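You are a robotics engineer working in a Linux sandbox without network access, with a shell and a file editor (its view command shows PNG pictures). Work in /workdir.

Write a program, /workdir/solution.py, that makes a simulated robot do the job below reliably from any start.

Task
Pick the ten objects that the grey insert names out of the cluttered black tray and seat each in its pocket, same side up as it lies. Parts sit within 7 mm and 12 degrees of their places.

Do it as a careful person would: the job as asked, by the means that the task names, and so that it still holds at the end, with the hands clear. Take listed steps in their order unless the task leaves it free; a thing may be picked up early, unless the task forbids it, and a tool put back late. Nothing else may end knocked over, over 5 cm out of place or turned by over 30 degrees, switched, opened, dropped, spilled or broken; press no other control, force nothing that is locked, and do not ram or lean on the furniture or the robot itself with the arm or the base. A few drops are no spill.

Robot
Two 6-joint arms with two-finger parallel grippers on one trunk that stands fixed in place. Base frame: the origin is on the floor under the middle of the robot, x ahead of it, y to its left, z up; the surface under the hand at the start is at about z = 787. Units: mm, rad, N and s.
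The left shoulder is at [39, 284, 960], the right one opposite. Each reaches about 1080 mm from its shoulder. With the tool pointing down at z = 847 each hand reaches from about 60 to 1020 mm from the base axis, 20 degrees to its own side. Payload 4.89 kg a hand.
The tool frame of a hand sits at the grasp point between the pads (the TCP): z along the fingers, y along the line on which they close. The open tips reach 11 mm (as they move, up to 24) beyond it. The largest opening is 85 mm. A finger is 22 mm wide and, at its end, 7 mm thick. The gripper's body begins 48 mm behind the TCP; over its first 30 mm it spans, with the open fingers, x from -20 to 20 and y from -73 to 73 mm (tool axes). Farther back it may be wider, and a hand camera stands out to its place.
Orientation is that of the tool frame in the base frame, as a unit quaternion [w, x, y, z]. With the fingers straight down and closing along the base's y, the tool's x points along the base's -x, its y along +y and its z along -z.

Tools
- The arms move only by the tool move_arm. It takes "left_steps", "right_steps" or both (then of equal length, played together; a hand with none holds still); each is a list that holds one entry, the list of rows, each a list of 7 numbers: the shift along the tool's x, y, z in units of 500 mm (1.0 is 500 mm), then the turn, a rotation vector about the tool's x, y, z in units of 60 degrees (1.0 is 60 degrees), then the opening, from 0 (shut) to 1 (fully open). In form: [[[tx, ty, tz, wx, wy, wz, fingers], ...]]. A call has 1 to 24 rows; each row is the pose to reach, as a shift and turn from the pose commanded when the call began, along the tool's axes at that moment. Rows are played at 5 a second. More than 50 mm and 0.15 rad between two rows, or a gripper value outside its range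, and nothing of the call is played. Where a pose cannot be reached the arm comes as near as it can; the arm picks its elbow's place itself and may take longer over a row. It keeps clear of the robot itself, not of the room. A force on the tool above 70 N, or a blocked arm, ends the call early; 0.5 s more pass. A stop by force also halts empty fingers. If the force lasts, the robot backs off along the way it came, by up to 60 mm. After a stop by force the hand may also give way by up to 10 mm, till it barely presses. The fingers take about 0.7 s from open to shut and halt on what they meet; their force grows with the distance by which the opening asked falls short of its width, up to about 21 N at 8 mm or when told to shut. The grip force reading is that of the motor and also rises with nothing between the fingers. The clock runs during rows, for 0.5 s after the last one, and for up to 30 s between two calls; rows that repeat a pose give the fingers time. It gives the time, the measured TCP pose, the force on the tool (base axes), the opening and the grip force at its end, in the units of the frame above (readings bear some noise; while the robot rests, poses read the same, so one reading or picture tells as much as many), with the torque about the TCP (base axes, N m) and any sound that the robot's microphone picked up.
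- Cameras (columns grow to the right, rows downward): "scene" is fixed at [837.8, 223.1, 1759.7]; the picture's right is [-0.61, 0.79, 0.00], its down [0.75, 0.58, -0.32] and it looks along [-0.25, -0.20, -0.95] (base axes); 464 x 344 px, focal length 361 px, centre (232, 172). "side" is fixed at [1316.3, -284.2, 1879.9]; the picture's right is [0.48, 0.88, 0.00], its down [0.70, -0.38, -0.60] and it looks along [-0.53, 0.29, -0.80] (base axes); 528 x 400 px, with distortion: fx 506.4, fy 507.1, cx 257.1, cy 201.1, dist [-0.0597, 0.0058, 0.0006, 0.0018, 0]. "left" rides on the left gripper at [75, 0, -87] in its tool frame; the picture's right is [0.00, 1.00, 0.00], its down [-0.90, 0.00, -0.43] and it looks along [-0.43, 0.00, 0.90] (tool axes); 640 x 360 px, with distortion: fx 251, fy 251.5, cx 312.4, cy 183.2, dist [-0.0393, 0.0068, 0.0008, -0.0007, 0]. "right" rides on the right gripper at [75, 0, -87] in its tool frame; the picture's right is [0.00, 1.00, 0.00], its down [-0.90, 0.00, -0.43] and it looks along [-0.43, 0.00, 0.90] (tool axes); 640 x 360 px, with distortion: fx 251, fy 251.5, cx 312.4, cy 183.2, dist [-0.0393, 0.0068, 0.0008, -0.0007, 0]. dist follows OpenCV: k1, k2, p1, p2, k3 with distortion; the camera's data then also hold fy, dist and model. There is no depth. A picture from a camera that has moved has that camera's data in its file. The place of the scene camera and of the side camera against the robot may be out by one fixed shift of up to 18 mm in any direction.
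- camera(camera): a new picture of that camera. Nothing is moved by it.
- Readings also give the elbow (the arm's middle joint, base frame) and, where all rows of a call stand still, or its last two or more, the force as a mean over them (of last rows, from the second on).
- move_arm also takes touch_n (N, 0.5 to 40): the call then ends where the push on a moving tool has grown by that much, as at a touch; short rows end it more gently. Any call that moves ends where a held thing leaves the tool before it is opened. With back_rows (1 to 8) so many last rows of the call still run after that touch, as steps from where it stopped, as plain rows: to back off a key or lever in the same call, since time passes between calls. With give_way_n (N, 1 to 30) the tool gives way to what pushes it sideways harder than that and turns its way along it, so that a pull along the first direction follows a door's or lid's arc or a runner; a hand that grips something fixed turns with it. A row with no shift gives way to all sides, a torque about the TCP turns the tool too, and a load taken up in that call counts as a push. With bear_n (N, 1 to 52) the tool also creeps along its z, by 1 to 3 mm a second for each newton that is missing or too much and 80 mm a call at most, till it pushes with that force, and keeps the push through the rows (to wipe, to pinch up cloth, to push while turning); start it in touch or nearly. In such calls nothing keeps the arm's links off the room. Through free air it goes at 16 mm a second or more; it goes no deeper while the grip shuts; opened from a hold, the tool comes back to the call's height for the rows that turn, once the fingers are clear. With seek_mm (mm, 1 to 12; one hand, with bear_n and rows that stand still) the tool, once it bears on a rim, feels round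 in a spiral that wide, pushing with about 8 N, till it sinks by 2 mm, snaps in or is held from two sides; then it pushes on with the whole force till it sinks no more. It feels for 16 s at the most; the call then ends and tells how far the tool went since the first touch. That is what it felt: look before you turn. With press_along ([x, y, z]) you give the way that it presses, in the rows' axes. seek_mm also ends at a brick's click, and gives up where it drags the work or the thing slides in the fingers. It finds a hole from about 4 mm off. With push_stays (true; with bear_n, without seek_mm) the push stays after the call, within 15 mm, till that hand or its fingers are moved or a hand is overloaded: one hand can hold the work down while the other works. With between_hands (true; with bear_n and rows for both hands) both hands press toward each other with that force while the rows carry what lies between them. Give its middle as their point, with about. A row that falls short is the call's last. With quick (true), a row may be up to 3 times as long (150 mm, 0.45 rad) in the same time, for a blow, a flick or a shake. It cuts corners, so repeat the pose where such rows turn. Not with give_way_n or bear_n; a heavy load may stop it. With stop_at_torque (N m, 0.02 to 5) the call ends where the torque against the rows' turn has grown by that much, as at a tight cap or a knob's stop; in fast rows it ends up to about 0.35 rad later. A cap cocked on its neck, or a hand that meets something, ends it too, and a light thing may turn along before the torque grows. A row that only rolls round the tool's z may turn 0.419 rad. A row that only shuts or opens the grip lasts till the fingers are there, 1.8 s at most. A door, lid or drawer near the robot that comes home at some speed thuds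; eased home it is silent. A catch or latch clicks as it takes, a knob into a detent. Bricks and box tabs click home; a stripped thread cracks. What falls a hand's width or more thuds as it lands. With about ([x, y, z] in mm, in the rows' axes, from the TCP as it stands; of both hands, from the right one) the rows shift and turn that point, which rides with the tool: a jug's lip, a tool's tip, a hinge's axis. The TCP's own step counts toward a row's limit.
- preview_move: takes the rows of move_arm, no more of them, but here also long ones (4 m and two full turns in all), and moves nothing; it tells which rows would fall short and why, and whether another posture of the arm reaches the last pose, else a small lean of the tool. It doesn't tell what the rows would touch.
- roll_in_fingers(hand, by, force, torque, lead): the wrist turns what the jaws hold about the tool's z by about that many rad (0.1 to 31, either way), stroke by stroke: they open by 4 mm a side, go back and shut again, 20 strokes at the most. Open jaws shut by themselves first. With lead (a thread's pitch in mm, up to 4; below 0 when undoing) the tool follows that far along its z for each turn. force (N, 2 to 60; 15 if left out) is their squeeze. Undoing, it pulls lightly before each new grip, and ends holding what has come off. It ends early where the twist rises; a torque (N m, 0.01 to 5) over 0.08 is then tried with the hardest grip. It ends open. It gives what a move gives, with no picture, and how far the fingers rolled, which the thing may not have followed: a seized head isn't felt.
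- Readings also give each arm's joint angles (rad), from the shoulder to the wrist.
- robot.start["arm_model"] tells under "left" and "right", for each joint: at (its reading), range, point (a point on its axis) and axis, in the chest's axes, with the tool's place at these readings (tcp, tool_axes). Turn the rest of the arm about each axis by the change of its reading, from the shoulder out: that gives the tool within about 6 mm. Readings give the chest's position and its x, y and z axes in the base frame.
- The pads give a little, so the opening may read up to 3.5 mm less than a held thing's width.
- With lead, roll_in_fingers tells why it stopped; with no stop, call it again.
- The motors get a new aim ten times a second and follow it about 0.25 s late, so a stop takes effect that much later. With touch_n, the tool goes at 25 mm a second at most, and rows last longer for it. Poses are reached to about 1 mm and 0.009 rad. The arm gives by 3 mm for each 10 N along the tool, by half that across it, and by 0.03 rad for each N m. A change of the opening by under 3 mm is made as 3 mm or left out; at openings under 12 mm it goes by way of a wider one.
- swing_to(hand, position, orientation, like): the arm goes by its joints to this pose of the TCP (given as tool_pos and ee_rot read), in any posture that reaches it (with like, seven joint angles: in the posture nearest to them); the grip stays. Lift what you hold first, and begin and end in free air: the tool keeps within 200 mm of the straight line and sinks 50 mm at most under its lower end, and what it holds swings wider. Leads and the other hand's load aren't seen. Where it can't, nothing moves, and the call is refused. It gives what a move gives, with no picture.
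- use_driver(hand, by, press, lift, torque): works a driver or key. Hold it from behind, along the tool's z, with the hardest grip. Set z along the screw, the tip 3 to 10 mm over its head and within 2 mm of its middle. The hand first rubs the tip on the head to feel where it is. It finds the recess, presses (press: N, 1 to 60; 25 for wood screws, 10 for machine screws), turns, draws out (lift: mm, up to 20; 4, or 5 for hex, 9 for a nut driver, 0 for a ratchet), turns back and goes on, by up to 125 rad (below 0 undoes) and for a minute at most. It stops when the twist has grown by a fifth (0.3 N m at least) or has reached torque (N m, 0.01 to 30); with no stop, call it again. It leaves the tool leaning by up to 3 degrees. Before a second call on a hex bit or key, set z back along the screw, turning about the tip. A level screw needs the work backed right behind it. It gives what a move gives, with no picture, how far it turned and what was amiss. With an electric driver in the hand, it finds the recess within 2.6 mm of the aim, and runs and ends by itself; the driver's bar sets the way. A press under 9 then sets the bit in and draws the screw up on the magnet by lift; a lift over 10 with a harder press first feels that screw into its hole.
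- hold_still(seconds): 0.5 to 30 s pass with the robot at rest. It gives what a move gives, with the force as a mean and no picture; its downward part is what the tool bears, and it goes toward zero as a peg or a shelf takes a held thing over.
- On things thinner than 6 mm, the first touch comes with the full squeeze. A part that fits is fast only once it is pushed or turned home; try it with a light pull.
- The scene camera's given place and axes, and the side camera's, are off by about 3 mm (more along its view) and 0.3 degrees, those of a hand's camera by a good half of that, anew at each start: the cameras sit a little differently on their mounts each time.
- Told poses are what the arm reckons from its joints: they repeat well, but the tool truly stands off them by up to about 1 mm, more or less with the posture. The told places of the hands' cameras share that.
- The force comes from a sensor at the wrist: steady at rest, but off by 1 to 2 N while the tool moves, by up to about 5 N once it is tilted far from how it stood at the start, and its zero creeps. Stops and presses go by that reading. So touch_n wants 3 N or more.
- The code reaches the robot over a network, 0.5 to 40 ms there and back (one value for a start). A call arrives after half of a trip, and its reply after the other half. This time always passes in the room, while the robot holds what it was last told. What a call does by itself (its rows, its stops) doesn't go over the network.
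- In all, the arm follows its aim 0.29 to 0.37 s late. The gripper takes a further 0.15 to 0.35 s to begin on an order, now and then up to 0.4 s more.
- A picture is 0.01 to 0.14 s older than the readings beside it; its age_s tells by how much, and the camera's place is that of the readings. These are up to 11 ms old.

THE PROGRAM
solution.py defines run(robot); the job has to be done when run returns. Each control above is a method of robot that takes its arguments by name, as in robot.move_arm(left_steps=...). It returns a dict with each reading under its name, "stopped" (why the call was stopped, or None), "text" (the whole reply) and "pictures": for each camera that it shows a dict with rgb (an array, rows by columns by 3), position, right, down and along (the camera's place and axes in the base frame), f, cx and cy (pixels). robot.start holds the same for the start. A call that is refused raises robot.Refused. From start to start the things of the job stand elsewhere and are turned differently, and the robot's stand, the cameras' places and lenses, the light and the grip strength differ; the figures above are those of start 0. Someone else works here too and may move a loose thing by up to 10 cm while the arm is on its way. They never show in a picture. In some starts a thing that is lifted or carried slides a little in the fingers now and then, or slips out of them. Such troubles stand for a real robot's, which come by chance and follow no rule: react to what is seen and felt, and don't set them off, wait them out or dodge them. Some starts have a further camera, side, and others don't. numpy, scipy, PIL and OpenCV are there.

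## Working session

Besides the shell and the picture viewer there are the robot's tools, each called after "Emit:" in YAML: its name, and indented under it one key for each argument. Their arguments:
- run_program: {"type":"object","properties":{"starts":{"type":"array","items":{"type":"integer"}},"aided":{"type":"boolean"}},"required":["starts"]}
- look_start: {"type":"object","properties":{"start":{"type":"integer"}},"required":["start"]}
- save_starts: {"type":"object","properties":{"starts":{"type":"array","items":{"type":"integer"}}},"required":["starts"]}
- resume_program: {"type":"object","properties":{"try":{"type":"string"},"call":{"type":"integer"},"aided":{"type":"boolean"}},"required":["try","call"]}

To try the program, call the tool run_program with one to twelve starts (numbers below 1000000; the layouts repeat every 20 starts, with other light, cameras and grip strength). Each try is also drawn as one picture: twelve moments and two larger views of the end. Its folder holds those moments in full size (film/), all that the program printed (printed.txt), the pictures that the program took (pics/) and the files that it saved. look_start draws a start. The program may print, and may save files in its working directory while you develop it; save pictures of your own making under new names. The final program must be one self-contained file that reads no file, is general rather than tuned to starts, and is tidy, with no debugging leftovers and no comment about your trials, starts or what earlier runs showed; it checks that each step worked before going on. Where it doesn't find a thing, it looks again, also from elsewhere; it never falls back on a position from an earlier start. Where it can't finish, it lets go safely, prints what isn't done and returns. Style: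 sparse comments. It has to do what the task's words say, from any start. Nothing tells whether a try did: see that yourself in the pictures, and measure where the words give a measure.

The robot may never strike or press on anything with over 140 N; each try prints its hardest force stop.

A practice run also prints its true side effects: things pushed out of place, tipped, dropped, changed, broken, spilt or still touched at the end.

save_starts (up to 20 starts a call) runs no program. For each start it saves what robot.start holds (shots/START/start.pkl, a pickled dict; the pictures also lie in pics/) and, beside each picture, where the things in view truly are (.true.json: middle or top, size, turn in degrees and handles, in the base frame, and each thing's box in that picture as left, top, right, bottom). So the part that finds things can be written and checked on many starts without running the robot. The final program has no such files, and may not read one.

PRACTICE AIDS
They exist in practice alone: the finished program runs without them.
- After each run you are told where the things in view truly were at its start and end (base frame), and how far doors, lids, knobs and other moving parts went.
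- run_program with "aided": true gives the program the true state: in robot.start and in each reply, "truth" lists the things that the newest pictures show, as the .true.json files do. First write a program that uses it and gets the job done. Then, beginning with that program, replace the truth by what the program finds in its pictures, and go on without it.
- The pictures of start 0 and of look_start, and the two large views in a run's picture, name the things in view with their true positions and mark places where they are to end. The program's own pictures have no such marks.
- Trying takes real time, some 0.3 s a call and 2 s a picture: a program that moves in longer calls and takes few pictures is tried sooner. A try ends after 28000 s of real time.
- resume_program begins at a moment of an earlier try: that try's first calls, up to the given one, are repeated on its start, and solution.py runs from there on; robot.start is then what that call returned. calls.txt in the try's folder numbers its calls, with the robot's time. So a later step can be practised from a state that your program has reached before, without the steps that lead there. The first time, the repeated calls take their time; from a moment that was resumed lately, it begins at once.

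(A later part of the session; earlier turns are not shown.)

Emit:
run_program:
  starts: [100,101,102,103,104,110]
  aided: true

```text
start 100: the program ran to its end; ended at 330 s after 159 calls; force stops 0; side effects: none; picture: runs/021_start100/film.png
truly, at the start (base frame, mm): toy figure middle [688.0, -70.0, 824.0], turned -93.0 degrees; printed step block middle [667.0, -150.0, 840.0], turned -94.0 degrees; wall hook pack middle [790.0, -156.0, 821.0], turned -119.0 degrees; pipe connector middle [787.0, -225.0, 828.0], turned -90.0 degrees; self-inking stamp middle [661.0, -201.0, 821.0], turned 89.0 degrees; round tape measure middle [738.0, -114.0, 815.0], turned -90.0 degrees; hex prism middle [667.0, 81.0, 820.0], turned 0.0 degrees; spool middle [667.0, 18.0, 821.0], turned -90.0 degrees; cross block middle [626.0, 50.0, 818.0], turned -90.0 degrees; printed statuette middle [853.0, 89.0, 846.0], turned -90.0 degrees; kit insert middle [790.0, 320.0, 809.0], turned -90.0 degrees; square peg middle [530.0, 452.0, 822.0], turned -78.0 degrees; stamp grip middle [675.0, -202.0, 820.0], slid to -0.0 (shut 0.0, open 11.0); square peg middle [455.0, 456.0, 822.0], turned -84.0 degrees; square peg middle [380.0, 460.0, 822.0], turned -90.0 degrees; felt sample tile middle [662.0, 609.0, 791.0], turned -84.0 degrees
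truly, at the end (base frame, mm): toy figure middle [678.0, 248.0, 827.0], turned -90.0 degrees; printed step block middle [661.0, 360.0, 843.0], turned -90.0 degrees; wall hook pack middle [829.0, 406.0, 824.0], turned -90.0 degrees; pipe connector middle [786.0, -225.0, 828.0], turned -90.0 degrees; self-inking stamp middle [819.0, 222.0, 824.0], turned 90.0 degrees; round tape measure middle [794.0, 311.0, 818.0], turned -91.0 degrees; hex prism middle [870.0, 311.0, 823.0], turned -30.0 degrees; spool middle [940.0, 412.0, 824.0], turned -90.0 degrees; cross block middle [940.0, 330.0, 821.0], turned -90.0 degrees; printed statuette middle [940.0, 222.0, 849.0], turned -90.0 degrees; kit insert middle [790.0, 320.0, 809.0], turned -90.0 degrees; stamp grip middle [833.0, 222.0, 823.0], slid to -0.0 (shut 0.0, open 11.0); empty blister middle [944.0, 128.0, 840.0], turned -90.0 degrees; felt sample tile middle [662.0, 609.0, 791.0], turned -84.0 degrees; square peg middle [530.0, 452.0, 822.0], turned -78.0 degrees; pipe elbow middle [1008.0, 88.0, 833.0], turned -142.0 degrees
truly, parts that move: stamp grip slides from 0 (shut) to 11 (open) mm: -0 at the start, -0 to -0 on the way, -0 at the end
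edge 2
hook pack: DROP 5/18
hook pack: DROP 11/13
True
real 396s calls 159

start 101: the program ran to its end; ended at 424 s after 198 calls; force stops 0; side effects: none; picture: runs/021_start101/film.png
truly, at the start (base frame, mm): toy figure middle [738.0, -120.0, 824.0], turned -93.0 degrees; printed step block middle [717.0, -200.0, 840.0], turned -94.0 degrees; wall hook pack middle [840.0, -206.0, 821.0], turned -119.0 degrees; pipe connector middle [837.0, -275.0, 828.0], turned -90.0 degrees; self-inking stamp middle [711.0, -251.0, 821.0], turned 89.0 degrees; round tape measure middle [788.0, -164.0, 815.0], turned -90.0 degrees; hex prism middle [717.0, 31.0, 820.0], turned 0.0 degrees; spool middle [717.0, -32.0, 821.0], turned -90.0 degrees; cross block middle [676.0, 0.0, 818.0], turned -90.0 degrees; printed statuette middle [903.0, 39.0, 846.0], turned -90.0 degrees; stamp grip middle [725.0, -252.0, 820.0], slid to -0.0 (shut 0.0, open 11.0); square peg middle [505.0, 406.0, 822.0], turned -84.0 degrees; square peg middle [580.0, 402.0, 822.0], turned -78.0 degrees; square peg middle [430.0, 410.0, 822.0], turned -90.0 degrees
truly, at the end (base frame, mm): toy figure middle [728.0, 198.0, 827.0], turned -90.0 degrees; printed step block middle [710.0, 310.0, 843.0], turned -90.0 degrees; wall hook pack middle [876.0, 358.0, 824.0], turned -90.0 degrees; pipe connector middle [827.0, -280.0, 828.0], turned -87.0 degrees; self-inking stamp middle [870.0, 172.0, 824.0], turned 90.0 degrees; round tape measure middle [845.0, 262.0, 818.0], turned -90.0 degrees; hex prism middle [921.0, 262.0, 823.0], turned -30.0 degrees; spool middle [990.0, 362.0, 824.0], turned -90.0 degrees; cross block middle [991.0, 280.0, 821.0], turned -90.0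 degrees; printed statuette middle [990.0, 171.0, 849.0], turned -90.0 degrees; kit insert middle [840.0, 270.0, 809.0], turned -90.0 degrees; stamp grip middle [884.0, 172.0, 823.0], slid to -0.0 (shut 0.0, open 11.0); empty blister middle [966.0, 73.0, 837.0], turned -87.0 degrees; felt sample tile middle [712.0, 559.0, 791.0], turned -84.0 degrees; square peg middle [580.0, 402.0, 822.0], turned -78.0 degrees; pipe elbow middle [1032.0, 44.0, 833.0], turned -139.0 degrees
truly, parts that move: stamp grip slides from 0 (shut) to 11 (open) mm: -0 at the start, -0 to -0 on the way, -0 at the end
edge 2
hook pack: DROP 4/18
hook pack: DROP 0/13
True
real 518s calls 198

start 102: the program ran to its end; ended at 508 s after 234 calls; force stops 0; side effects: none; picture: runs/021_start102/film.png
truly, at the start (base frame, mm): toy figure middle [788.0, -120.0, 824.0], turned -93.0 degrees; printed step block middle [767.0, -200.0, 840.0], turned -94.0 degrees; wall hook pack middle [890.0, -206.0, 821.0], turned -119.0 degrees; pipe connector middle [887.0, -275.0, 828.0], turned -90.0 degrees; self-inking stamp middle [761.0, -251.0, 821.0], turned 89.0 degrees; round tape measure middle [838.0, -164.0, 815.0], turned -90.0 degrees; hex prism middle [767.0, 31.0, 820.0], turned 0.0 degrees; spool middle [767.0, -32.0, 821.0], turned -90.0 degrees; cross block middle [726.0, 0.0, 818.0], turned -90.0 degrees; printed statuette middle [953.0, 39.0, 846.0], turned -90.0 degrees; square peg middle [555.0, 406.0, 822.0], turned -84.0 degrees; square peg middle [480.0, 410.0, 822.0], turned -90.0 degrees; square peg middle [630.0, 402.0, 822.0], turned -78.0 degrees; stamp grip middle [775.0, -252.0, 820.0], slid to -0.0 (shut 0.0, open 11.0); kit insert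 middle [890.0, 270.0, 809.0], turned -90.0 degrees
truly, at the end (base frame, mm): toy figure middle [778.0, 198.0, 827.0], turned -90.0 degrees; printed step block middle [759.0, 309.0, 843.0], turned -90.0 degrees; wall hook pack middle [926.0, 358.0, 824.0], turned -90.0 degrees; pipe connector middle [879.0, -280.0, 828.0], turned -87.0 degrees; self-inking stamp middle [920.0, 171.0, 824.0], turned 90.0 degrees; round tape measure middle [895.0, 262.0, 818.0], turned -90.0 degrees; hex prism middle [970.0, 262.0, 823.0], turned -30.0 degrees; spool middle [1041.0, 362.0, 824.0], turned -90.0 degrees; cross block middle [1040.0, 279.0, 821.0], turned -90.0 degrees; printed statuette middle [1040.0, 172.0, 849.0], turned -91.0 degrees; kit insert middle [890.0, 270.0, 809.0], turned -90.0 degrees; stamp grip middle [934.0, 171.0, 823.0], slid to -0.0 (shut 0.0, open 11.0); felt sample tile middle [762.0, 559.0, 791.0], turned -84.0 degrees; empty blister middle [1016.0, 73.0, 837.0], turned -87.0 degrees; square peg middle [630.0, 402.0, 822.0], turned -78.0 degrees; aluminium sample tile middle [766.0, 637.0, 791.0], turned -89.0 degrees
truly, parts that move: stamp grip slides from 0 (shut) to 11 (open) mm: -0 at the start, -0 to -0 on the way, -0 at the end
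edge 1
hook pack: DROP 5/18
hook pack: DROP 5/20
True
real 598s calls 234

start 103: the program ran to its end; ended at 381 s after 171 calls; force stops 0; side effects: none; picture: runs/021_start103/film.png
truly, at the start (base frame, mm): toy figure middle [588.0, -219.0, 824.0], turned -93.0 degrees; printed step block middle [567.0, -300.0, 840.0], turned -94.0 degrees; wall hook pack middle [690.0, -306.0, 821.0], turned -119.0 degrees; pipe connector middle [687.0, -375.0, 828.0], turned -90.0 degrees; self-inking stamp middle [561.0, -351.0, 821.0], turned 89.0 degrees; round tape measure middle [638.0, -264.0, 815.0], turned -90.0 degrees; hex prism middle [567.0, -69.0, 820.0], turned 0.0 degrees; spool middle [567.0, -132.0, 821.0], turned -90.0 degrees; cross block middle [526.0, -100.0, 818.0], turned -90.0 degrees; printed statuette middle [753.0, -61.0, 846.0], turned -90.0 degrees; stamp grip middle [576.0, -351.0, 820.0], slid to -0.0 (shut 0.0, open 11.0); kit insert middle [690.0, 170.0, 809.0], turned -90.0 degrees; square peg middle [430.0, 302.0, 822.0], turned -78.0 degrees; square peg middle [355.0, 306.0, 822.0], turned -84.0 degrees; teether pack middle [783.0, -684.0, 835.0], turned -68.0 degrees; printed ramp middle [838.0, -582.0, 815.0], turned -87.0 degrees
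truly, at the end (base frame, mm): toy figure middle [578.0, 97.0, 827.0], turned -90.0 degrees; printed step block middle [560.0, 211.0, 843.0], turned -90.0 degrees; wall hook pack middle [727.0, 258.0, 824.0], turned -89.0 degrees; pipe connector middle [687.0, -375.0, 828.0], turned -90.0 degrees; self-inking stamp middle [720.0, 73.0, 824.0], turned 90.0 degrees; round tape measure middle [695.0, 163.0, 818.0], turned -91.0 degrees; hex prism middle [770.0, 162.0, 823.0], turned 30.0 degrees; spool middle [840.0, 262.0, 824.0], turned -90.0 degrees; cross block middle [841.0, 180.0, 821.0], turned -90.0 degrees; printed statuette middle [839.0, 71.0, 849.0], turned -89.0 degrees; kit insert middle [690.0, 170.0, 809.0], turned -90.0 degrees; stamp grip middle [734.0, 73.0, 823.0], slid to -0.0 (shut 0.0, open 11.0); empty blister middle [845.0, -22.0, 840.0], turned -90.0 degrees; felt sample tile middle [562.0, 459.0, 791.0], turned -84.0 degrees; pipe elbow middle [908.0, -62.0, 833.0], turned -142.0 degrees; square peg middle [430.0, 302.0, 822.0], turned -78.0 degrees
truly, parts that move: stamp grip slides from 0 (shut) to 11 (open) mm: -0 at the start, -0 to -0 on the way, -0 at the end
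edge 1
spool: the fingers did not get round it
statuette: it slipped out of the fingers
hook pack: DROP 3/18
hook pack: DROP 10/14
True
real 488s calls 171

start 104: the program ran to its end; ended at 485 s after 216 calls; force stops 0; side effects: none; picture: runs/021_start104/film.png
truly, at the start (base frame, mm): toy figure middle [738.0, -220.0, 824.0], turned -93.0 degrees; printed step block middle [717.0, -300.0, 840.0], turned -94.0 degrees; wall hook pack middle [840.0, -306.0, 821.0], turned -119.0 degrees; pipe connector middle [837.0, -375.0, 828.0], turned -90.0 degrees; self-inking stamp middle [711.0, -351.0, 821.0], turned 89.0 degrees; round tape measure middle [788.0, -264.0, 815.0], turned -90.0 degrees; hex prism middle [717.0, -69.0, 820.0], turned 0.0 degrees; spool middle [717.0, -132.0, 821.0], turned -90.0 degrees; cross block middle [676.0, -100.0, 818.0], turned -90.0 degrees; printed statuette middle [903.0, -61.0, 846.0], turned -90.0 degrees; square peg middle [505.0, 306.0, 822.0], turned -84.0 degrees; square peg middle [580.0, 302.0, 822.0], turned -78.0 degrees; square peg middle [430.0, 310.0, 822.0], turned -90.0 degrees; stamp grip middle [725.0, -352.0, 820.0], slid to -0.0 (shut 0.0, open 11.0); kit insert middle [840.0, 170.0, 809.0], turned -90.0 degrees
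truly, at the end (base frame, mm): toy figure middle [728.0, 98.0, 827.0], turned -90.0 degrees; printed step block middle [710.0, 209.0, 843.0], turned -90.0 degrees; wall hook pack middle [875.0, 258.0, 824.0], turned -90.0 degrees; pipe connector middle [836.0, -375.0, 828.0], turned -90.0 degrees; self-inking stamp middle [871.0, 72.0, 824.0], turned 90.0 degrees; round tape measure middle [845.0, 163.0, 818.0], turned -91.0 degrees; hex prism middle [921.0, 162.0, 823.0], turned -30.0 degrees; spool middle [990.0, 262.0, 824.0], turned -91.0 degrees; cross block middle [991.0, 180.0, 821.0], turned -90.0 degrees; printed statuette middle [989.0, 73.0, 849.0], turned -90.0 degrees; kit insert middle [840.0, 170.0, 809.0], turned -90.0 degrees; stamp grip middle [886.0, 72.0, 823.0], slid to -0.0 (shut 0.0, open 11.0); empty blister middle [994.0, -22.0, 840.0], turned -90.0 degrees; felt sample tile middle [712.0, 459.0, 791.0], turned -84.0 degrees; square peg middle [580.0, 302.0, 822.0], turned -78.0 degrees; aluminium sample tile middle [716.0, 537.0, 791.0], turned -89.0 degrees
truly, parts that move: stamp grip slides from 0 (shut) to 11 (open) mm: -0 at the start, -0 to -0 on the way, -0 at the end
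edge 2
hook pack: DROP 4/18
hook pack: the right hand did not get there
hook pack: DROP 12/14
True
real 551s calls 216

start 110: the program ran to its end; ended at 372 s after 167 calls; force stops 0; side effects: none; picture: runs/021_start110/film.png
truly, at the start (base frame, mm): toy figure middle [638.0, -220.0, 824.0], turned -93.0 degrees; printed step block middle [617.0, -300.0, 840.0], turned -94.0 degrees; wall hook pack middle [740.0, -306.0, 821.0], turned -119.0 degrees; pipe connector middle [737.0, -375.0, 828.0], turned -90.0 degrees; self-inking stamp middle [611.0, -351.0, 821.0], turned 89.0 degrees; round tape measure middle [688.0, -264.0, 815.0], turned -90.0 degrees; hex prism middle [617.0, -69.0, 820.0], turned 0.0 degrees; spool middle [617.0, -132.0, 821.0], turned -90.0 degrees; cross block middle [576.0, -100.0, 818.0], turned -90.0 degrees; printed statuette middle [803.0, -61.0, 846.0], turned -90.0 degrees; stamp grip middle [625.0, -352.0, 820.0], slid to -0.0 (shut 0.0, open 11.0); square peg middle [480.0, 302.0, 822.0], turned -78.0 degrees; square peg middle [405.0, 306.0, 822.0], turned -84.0 degrees; picking tray middle [769.0, -214.0, 831.0], turned -90.0 degrees; square peg middle [330.0, 310.0, 822.0], turned -90.0 degrees; dish brush middle [751.0, -153.0, 841.0], turned -71.0 degrees
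truly, at the end (base frame, mm): toy figure middle [628.0, 98.0, 827.0], turned -90.0 degrees; printed step block middle [611.0, 210.0, 843.0], turned -89.0 degrees; wall hook pack middle [779.0, 256.0, 824.0], turned -90.0 degrees; pipe connector middle [728.0, -379.0, 828.0], turned -87.0 degrees; self-inking stamp middle [770.0, 71.0, 824.0], turned 90.0 degrees; round tape measure middle [745.0, 163.0, 818.0], turned -90.0 degrees; hex prism middle [820.0, 163.0, 823.0], turned 30.0 degrees; spool middle [889.0, 262.0, 824.0], turned -90.0 degrees; cross block middle [890.0, 180.0, 821.0], turned -90.0 degrees; printed statuette middle [890.0, 72.0, 849.0], turned -90.0 degrees; kit insert middle [740.0, 170.0, 809.0], turned -90.0 degrees; stamp grip middle [784.0, 71.0, 823.0], slid to -0.0 (shut 0.0, open 11.0); empty blister middle [867.0, -24.0, 838.0], turned -87.0 degrees; felt sample tile middle [612.0, 459.0, 791.0], turned -84.0 degrees; pipe elbow middle [933.0, -55.0, 833.0], turned -139.0 degrees; square peg middle [480.0, 302.0, 822.0], turned -78.0 degrees
truly, parts that move: stamp grip slides from 0 (shut) to 11 (open) mm: -0 at the start, -0 to -0 on the way, -0 at the end
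edge 3
hook pack: DROP 5/18
hook pack: DROP 3/14
True
real 475s calls 167
```

```bash
cd /workdir && grep -h -E "PLAN hook|DROP|did not get there|OUT tray" runs/021_start1{01,02,04,10}/log.txt | cut -c1-150 | grep -v "s0\.[0-4]"; awk '/DROP 5/{p=1} p' runs/021_start110/log.txt | grep -E "^   #|PLAN|SEARCH" | head -36 | cut -c1-200
```

```text
OUT tray s0.66 [ 870.6 -103.9  862.    -0.    -0.    -1. ]
OUT tray s0.54 [871.3 -99.6 862.    0.    0.  179.5]
OUT tray s0.89 [ 866.8 -109.9  862.1   -0.     0.    -0.6]
OUT tray s0.56 [ 868.7 -110.2  862.     0.     0.   176.2]
PLAN hook pack cost 1.1 left grip[-57.5   1.5  35.1] tilt 45 yaw 61 op 36 side [-30.5  17.2  -0. ] goal [880.  360.1 806.5   0.1  -0.1   0.2]
hook pack: DROP 4/18
PLAN hook pack cost 3.1 left grip[  1.5 -47.5  35.1] tilt 42 yaw -28 op 33 side [-12.9 -32.4   3.2] goal [880.  360.1 806.5   0.1  -0.1   0.2]
hook pack: DROP 0/13
PLAN hook pack cost 5.0 right grip[52.5  1.5 35.1] tilt 45 yaw 4 op 29 side [  2.3 -34.9   0. ] goal [477.1  -1.4 787.    0.    0.  -60. ]
PLAN hook pack cost 1.4 left grip[-57.5   1.5  35.1] tilt 45 yaw 23 op 36 side [-0.  0.  0.] goal [880.  360.1 806.5   0.1  -0.1   0.2]
OUT tray s0.91 [ 914.6 -110.9  862.1   -0.     0.    -0.2]
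OUT tray s0.57 [ 920.5 -111.2  862.    -0.     0.   176.5]
PLAN hook pack cost 1.1 left grip[-57.5   1.5  35.1] tilt 45 yaw 61 op 36 side [-30.7  16.9  -0. ] goal [929.9 359.6 806.2  -0.    0.    0.1]
hook pack: DROP 5/18
PLAN hook pack cost 3.4 right grip[  1.5 -47.5  35.1] tilt 43 yaw -21 op 33 side [ -8.7 -33.8   2.5] goal [502.5   1.5 787.    0.    0.    0. ]
PLAN hook pack cost 0.7 left grip[-57.5   1.5  35.1] tilt 45 yaw -88 op 36 side [-0. -0.  0.] goal [929.9 359.6 806.2  -0.    0.    0.1]
hook pack: DROP 5/20
PLAN hook pack cost 2.5 right grip[-57.5   1.5  35.1] tilt 45 yaw 57 op 36 side [-0.  0. -0.] goal [502.9   0.  787.    0.    0.  -30. ]
PLAN hook pack cost 1.0 left grip[-57.5   1.5  35.1] tilt 45 yaw 60 op 36 side [-0.  0.  0.] goal [929.9 359.6 806.2  -0.    0.    0.1]
OUT tray s0.68 [ 872.3 -209.4  862.    -0.     0.    -0.3]
OUT tray s0.61 [ 872.  -205.8  862.     0.    -0.   180. ]
OUT tray s0.84 [ 865.8 -210.   862.     0.     0.    -0.5]
OUT tray s0.54 [ 867.8 -207.9  862.    -0.    -0.  -179.3]
PLAN hook pack cost 1.2 left grip[-57.5   1.5  35.1] tilt 45 yaw -119 op 36 side [-30.6  16.9   0. ] goal [879.9 259.6 806.3   0.    0.   -0.1]
hook pack: DROP 4/18
PLAN hook pack cost 5.0 right grip[52.5  1.5 35.1] tilt 45 yaw 57 op 29 side [ 29.2 -19.3   0. ] goal [476.6   0.  787.    0.    0.  -30. ]
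hook pack: the right hand did not get there
PLAN hook pack cost 2.1 left grip[-57.5  13.7  35.1] tilt 45 yaw 52 op 36 side [-27.6  21.5  -0. ] goal [879.9 259.6 806.3   0.    0.   -0.1]
hook pack: DROP 12/14
PLAN hook pack cost 1.9 left grip[-57.5   1.5  35.1] tilt 34 yaw 49 op 36 side [-0.  0.  0.] goal [879.9 259.6 806.3   0.    0.   -0.1]
OUT tray s0.61 [ 773.2 -216.2  862.     0.    -0.    -1.9]
OUT tray s0.53 [ 775.4 -216.1  862.     0.     0.  -178.6]
OUT tray s0.90 [ 770.3 -210.7  862.1   -0.     0.    -0.4]
OUT tray s0.54 [ 769.3 -209.1  862.     0.    -0.  -178.3]
PLAN hook pack cost 0.9 right grip[-57.5   1.5  35.1] tilt 45 yaw 61 op 36 side [-30.6  17.   -0. ] goal [780.  260.4 806.5   0.   -0.1   0.1]
hook pack: DROP 5/18
PLAN hook pack cost 1.9 right grip[  1.5 -47.5  35.1] tilt 42 yaw -22 op 33 side [ -9.4 -33.6   2.9] goal [780.  260.4 806.5   0.   -0.1   0.1]
hook pack: DROP 3/14
PLAN hook pack cost 2.0 right grip[  1.5 -47.5  35.1] tilt 45 yaw 29 op 33 side [ 16.9 -30.6   0. ] goal [780.  260.4 806.5   0.   -0.1   0.1]
   #120 273s r travel<look n20 [616.5, 76.8, 1017.6] w85.1 g0.1 F[-0.6, 0.0, -0.1] 
   #122 275s r travel<look n7 [665.1, -26.9, 1015.2] w85.1 g0.1 F[0.8, 1.3, -0.2] 
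SEARCH hook pack v[121, 123] s0.90 [568.6 -76.3 812.2  -2.8  15.6 -16.3] 1.0s TRUE [571.0, -77.0, 830.0] yaw -106.0 tilt 16 z [795.0, 864.0]
   #124 278s r travel<look n5 [608.1, -122.6, 958.6] w85.1 g0.2 F[1.1, 1.2, -0.1] 
   #126 280s r travel<look n10 [608.2, -11.3, 958.9] w85.1 g0.1 F[-0.7, 1.0, -0.1] 
SEARCH hook pack v[121, 123, 125, 127] s0.85 [568.6 -76.2 812.3  -2.7  15.6 -16.2] 0.3s TRUE [571.0, -77.0, 830.0] yaw -106.0 tilt 16 z [795.0, 864.0]
PLAN hook pack cost 1.9 right grip[  1.5 -47.5  35.1] tilt 42 yaw -22 op 33 side [ -9.4 -33.6   2.9] goal [780.  260.4 806.5   0.   -0.1   0.1]
   #128 285s r travel<approach n16 [572.5, -116.6, 935.1] w33.1 g0.1 F[1.4, 1.4, -0.4] 
   #130 290s r feel<pinch n20 [570.8, -117.2, 861.2] w33.1 g0.0 F[1.3, 1.0, 0.0] 
   #131 291s r set_opening<pinch n3 [572.4, -118.6, 863.9] w14.5 g25.9 F[4.0, -2.5, 5.4] 
   #132 293s r transfer_pack<seat n7 [563.2, -149.7, 876.7] w8.1 g26.0 F[4.7, 3.0, 3.7] 
   #133 295s r transfer_pack<seat n7 [561.4, -151.3, 989.2] w0.7 g18.4 F[0.9, 1.4, -0.8] 
   #134 298s r hover<deliver_pack n8 [681.7, 36.9, 959.1] w26.0 g0.1 F[1.1, 0.8, 0.0] 
   #135 299s r hover<deliver_pack n2 [681.4, 36.2, 1019.3] w26.0 g0.0 F[1.6, 1.3, -0.6] 
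   #136 301s r set_opening<put_back n3 [681.4, 36.1, 1019.0] w0.0 g21.1 F[1.3, 1.1, -0.7] 
   #137 304s r travel<look n13 [661.1, 86.4, 1017.3] w84.9 g0.0 F[0.1, -0.1, -0.1] 
   #139 306s r travel<look n7 [711.4, -17.9, 1016.1] w84.9 g0.1 F[1.2, 1.2, -0.4] 
SEARCH hook pack v[138, 140] s0.75 [ 615.1 -129.4  803.    -0.     0.    28.9] 5.2s TRUE [614.0, -132.0, 821.0] yaw -61.0 tilt 0 z [803.0, 838.0]
   #141 313s r travel<look n7 [651.9, -179.8, 958.0] w84.9 g0.0 F[1.1, 0.8, -0.1] 
   #143 316s r travel<look n10 [651.8, -68.2, 959.3] w84.9 g0.1 F[-0.6, 0.9, -0.1] 
SEARCH hook pack v[138, 140, 142, 144] s0.77 [ 615.1 -129.5  803.    -0.    -0.    28.9] 5.1s TRUE [614.0, -132.0, 821.0] yaw -61.0 tilt 0 z [803.0, 838.0]
PLAN hook pack cost 2.0 right grip[  1.5 -47.5  35.1] tilt 45 yaw 29 op 33 side [ 16.9 -30.6   0. ] goal [780.  260.4 806.5   0.   -0.1   0.1]
   #145 325s r travel<approach n16 [636.3, -164.8, 935.1] w33.1 g0.1 F[1.3, 2.3, -0.3] 
   #147 330s r feel<pinch n22 [636.3, -165.4, 851.0] w33.1 g0.0 F[1.7, 1.9, 0.2] 
   #148 332s r set_opening<pinch n3 [636.4, -164.8, 853.5] w14.0 g25.6 F[0.1, 3.1, 6.3] 
   #149 334s r transfer_pack<seat n7 [653.1, -194.5, 864.3] w9.2 g25.6 F[-0.5, 4.1, 5.5] 
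   #150 336s r transfer_pack<seat n7 [652.5, -195.4, 980.8] w0.7 g18.4 F[1.6, 2.2, -0.8] 
   #151 340s r hover<deliver_pack n16 [778.9, 234.1, 943.3] w0.7 g18.1 F[0.4, 0.8, -0.2] 
   #153 344s r feel<deliver_pack n13 [781.5, 233.3, 883.9] w0.7 g18.5 F[1.1, 1.0, 0.0] 
   #154 345s r set_opening<transfer_pack n3 [781.5, 233.3, 883.9] w32.9 g0.0 F[0.8, 1.0, -0.1] 
   #155 347s r feel<transfer_pack n8 [780.7, 210.2, 854.0] w32.9 g0.0 F[1.0, 1.5, -0.3] 
   #156 349s r transfer_pack<seat n5 [780.7, 178.1, 885.9] w32.9 g0.1 F[0.9, 1.1, -0.7] 
   #157 350s r travel<look n2 [780.9, 178.1, 934.9] w32.9 g0.0 F[0.6, 1.1, -0.5] 
   #158 352s r travel<look n7 [748.1, 201.4, 951.7] w85.1 g0.1 F[0.5, 0.0, -0.3] 
   #160 358s r park<use n22 [395.8, -537.6, 1120.3] w85.1 g0.1 F[0.3, 0.9, 0.7] 
   #161 362s l travel<nudge_pack n17 [785.7, 187.1, 933.9] w0.0 g20.8 F[0.2, 0.0, 0.1] 
```

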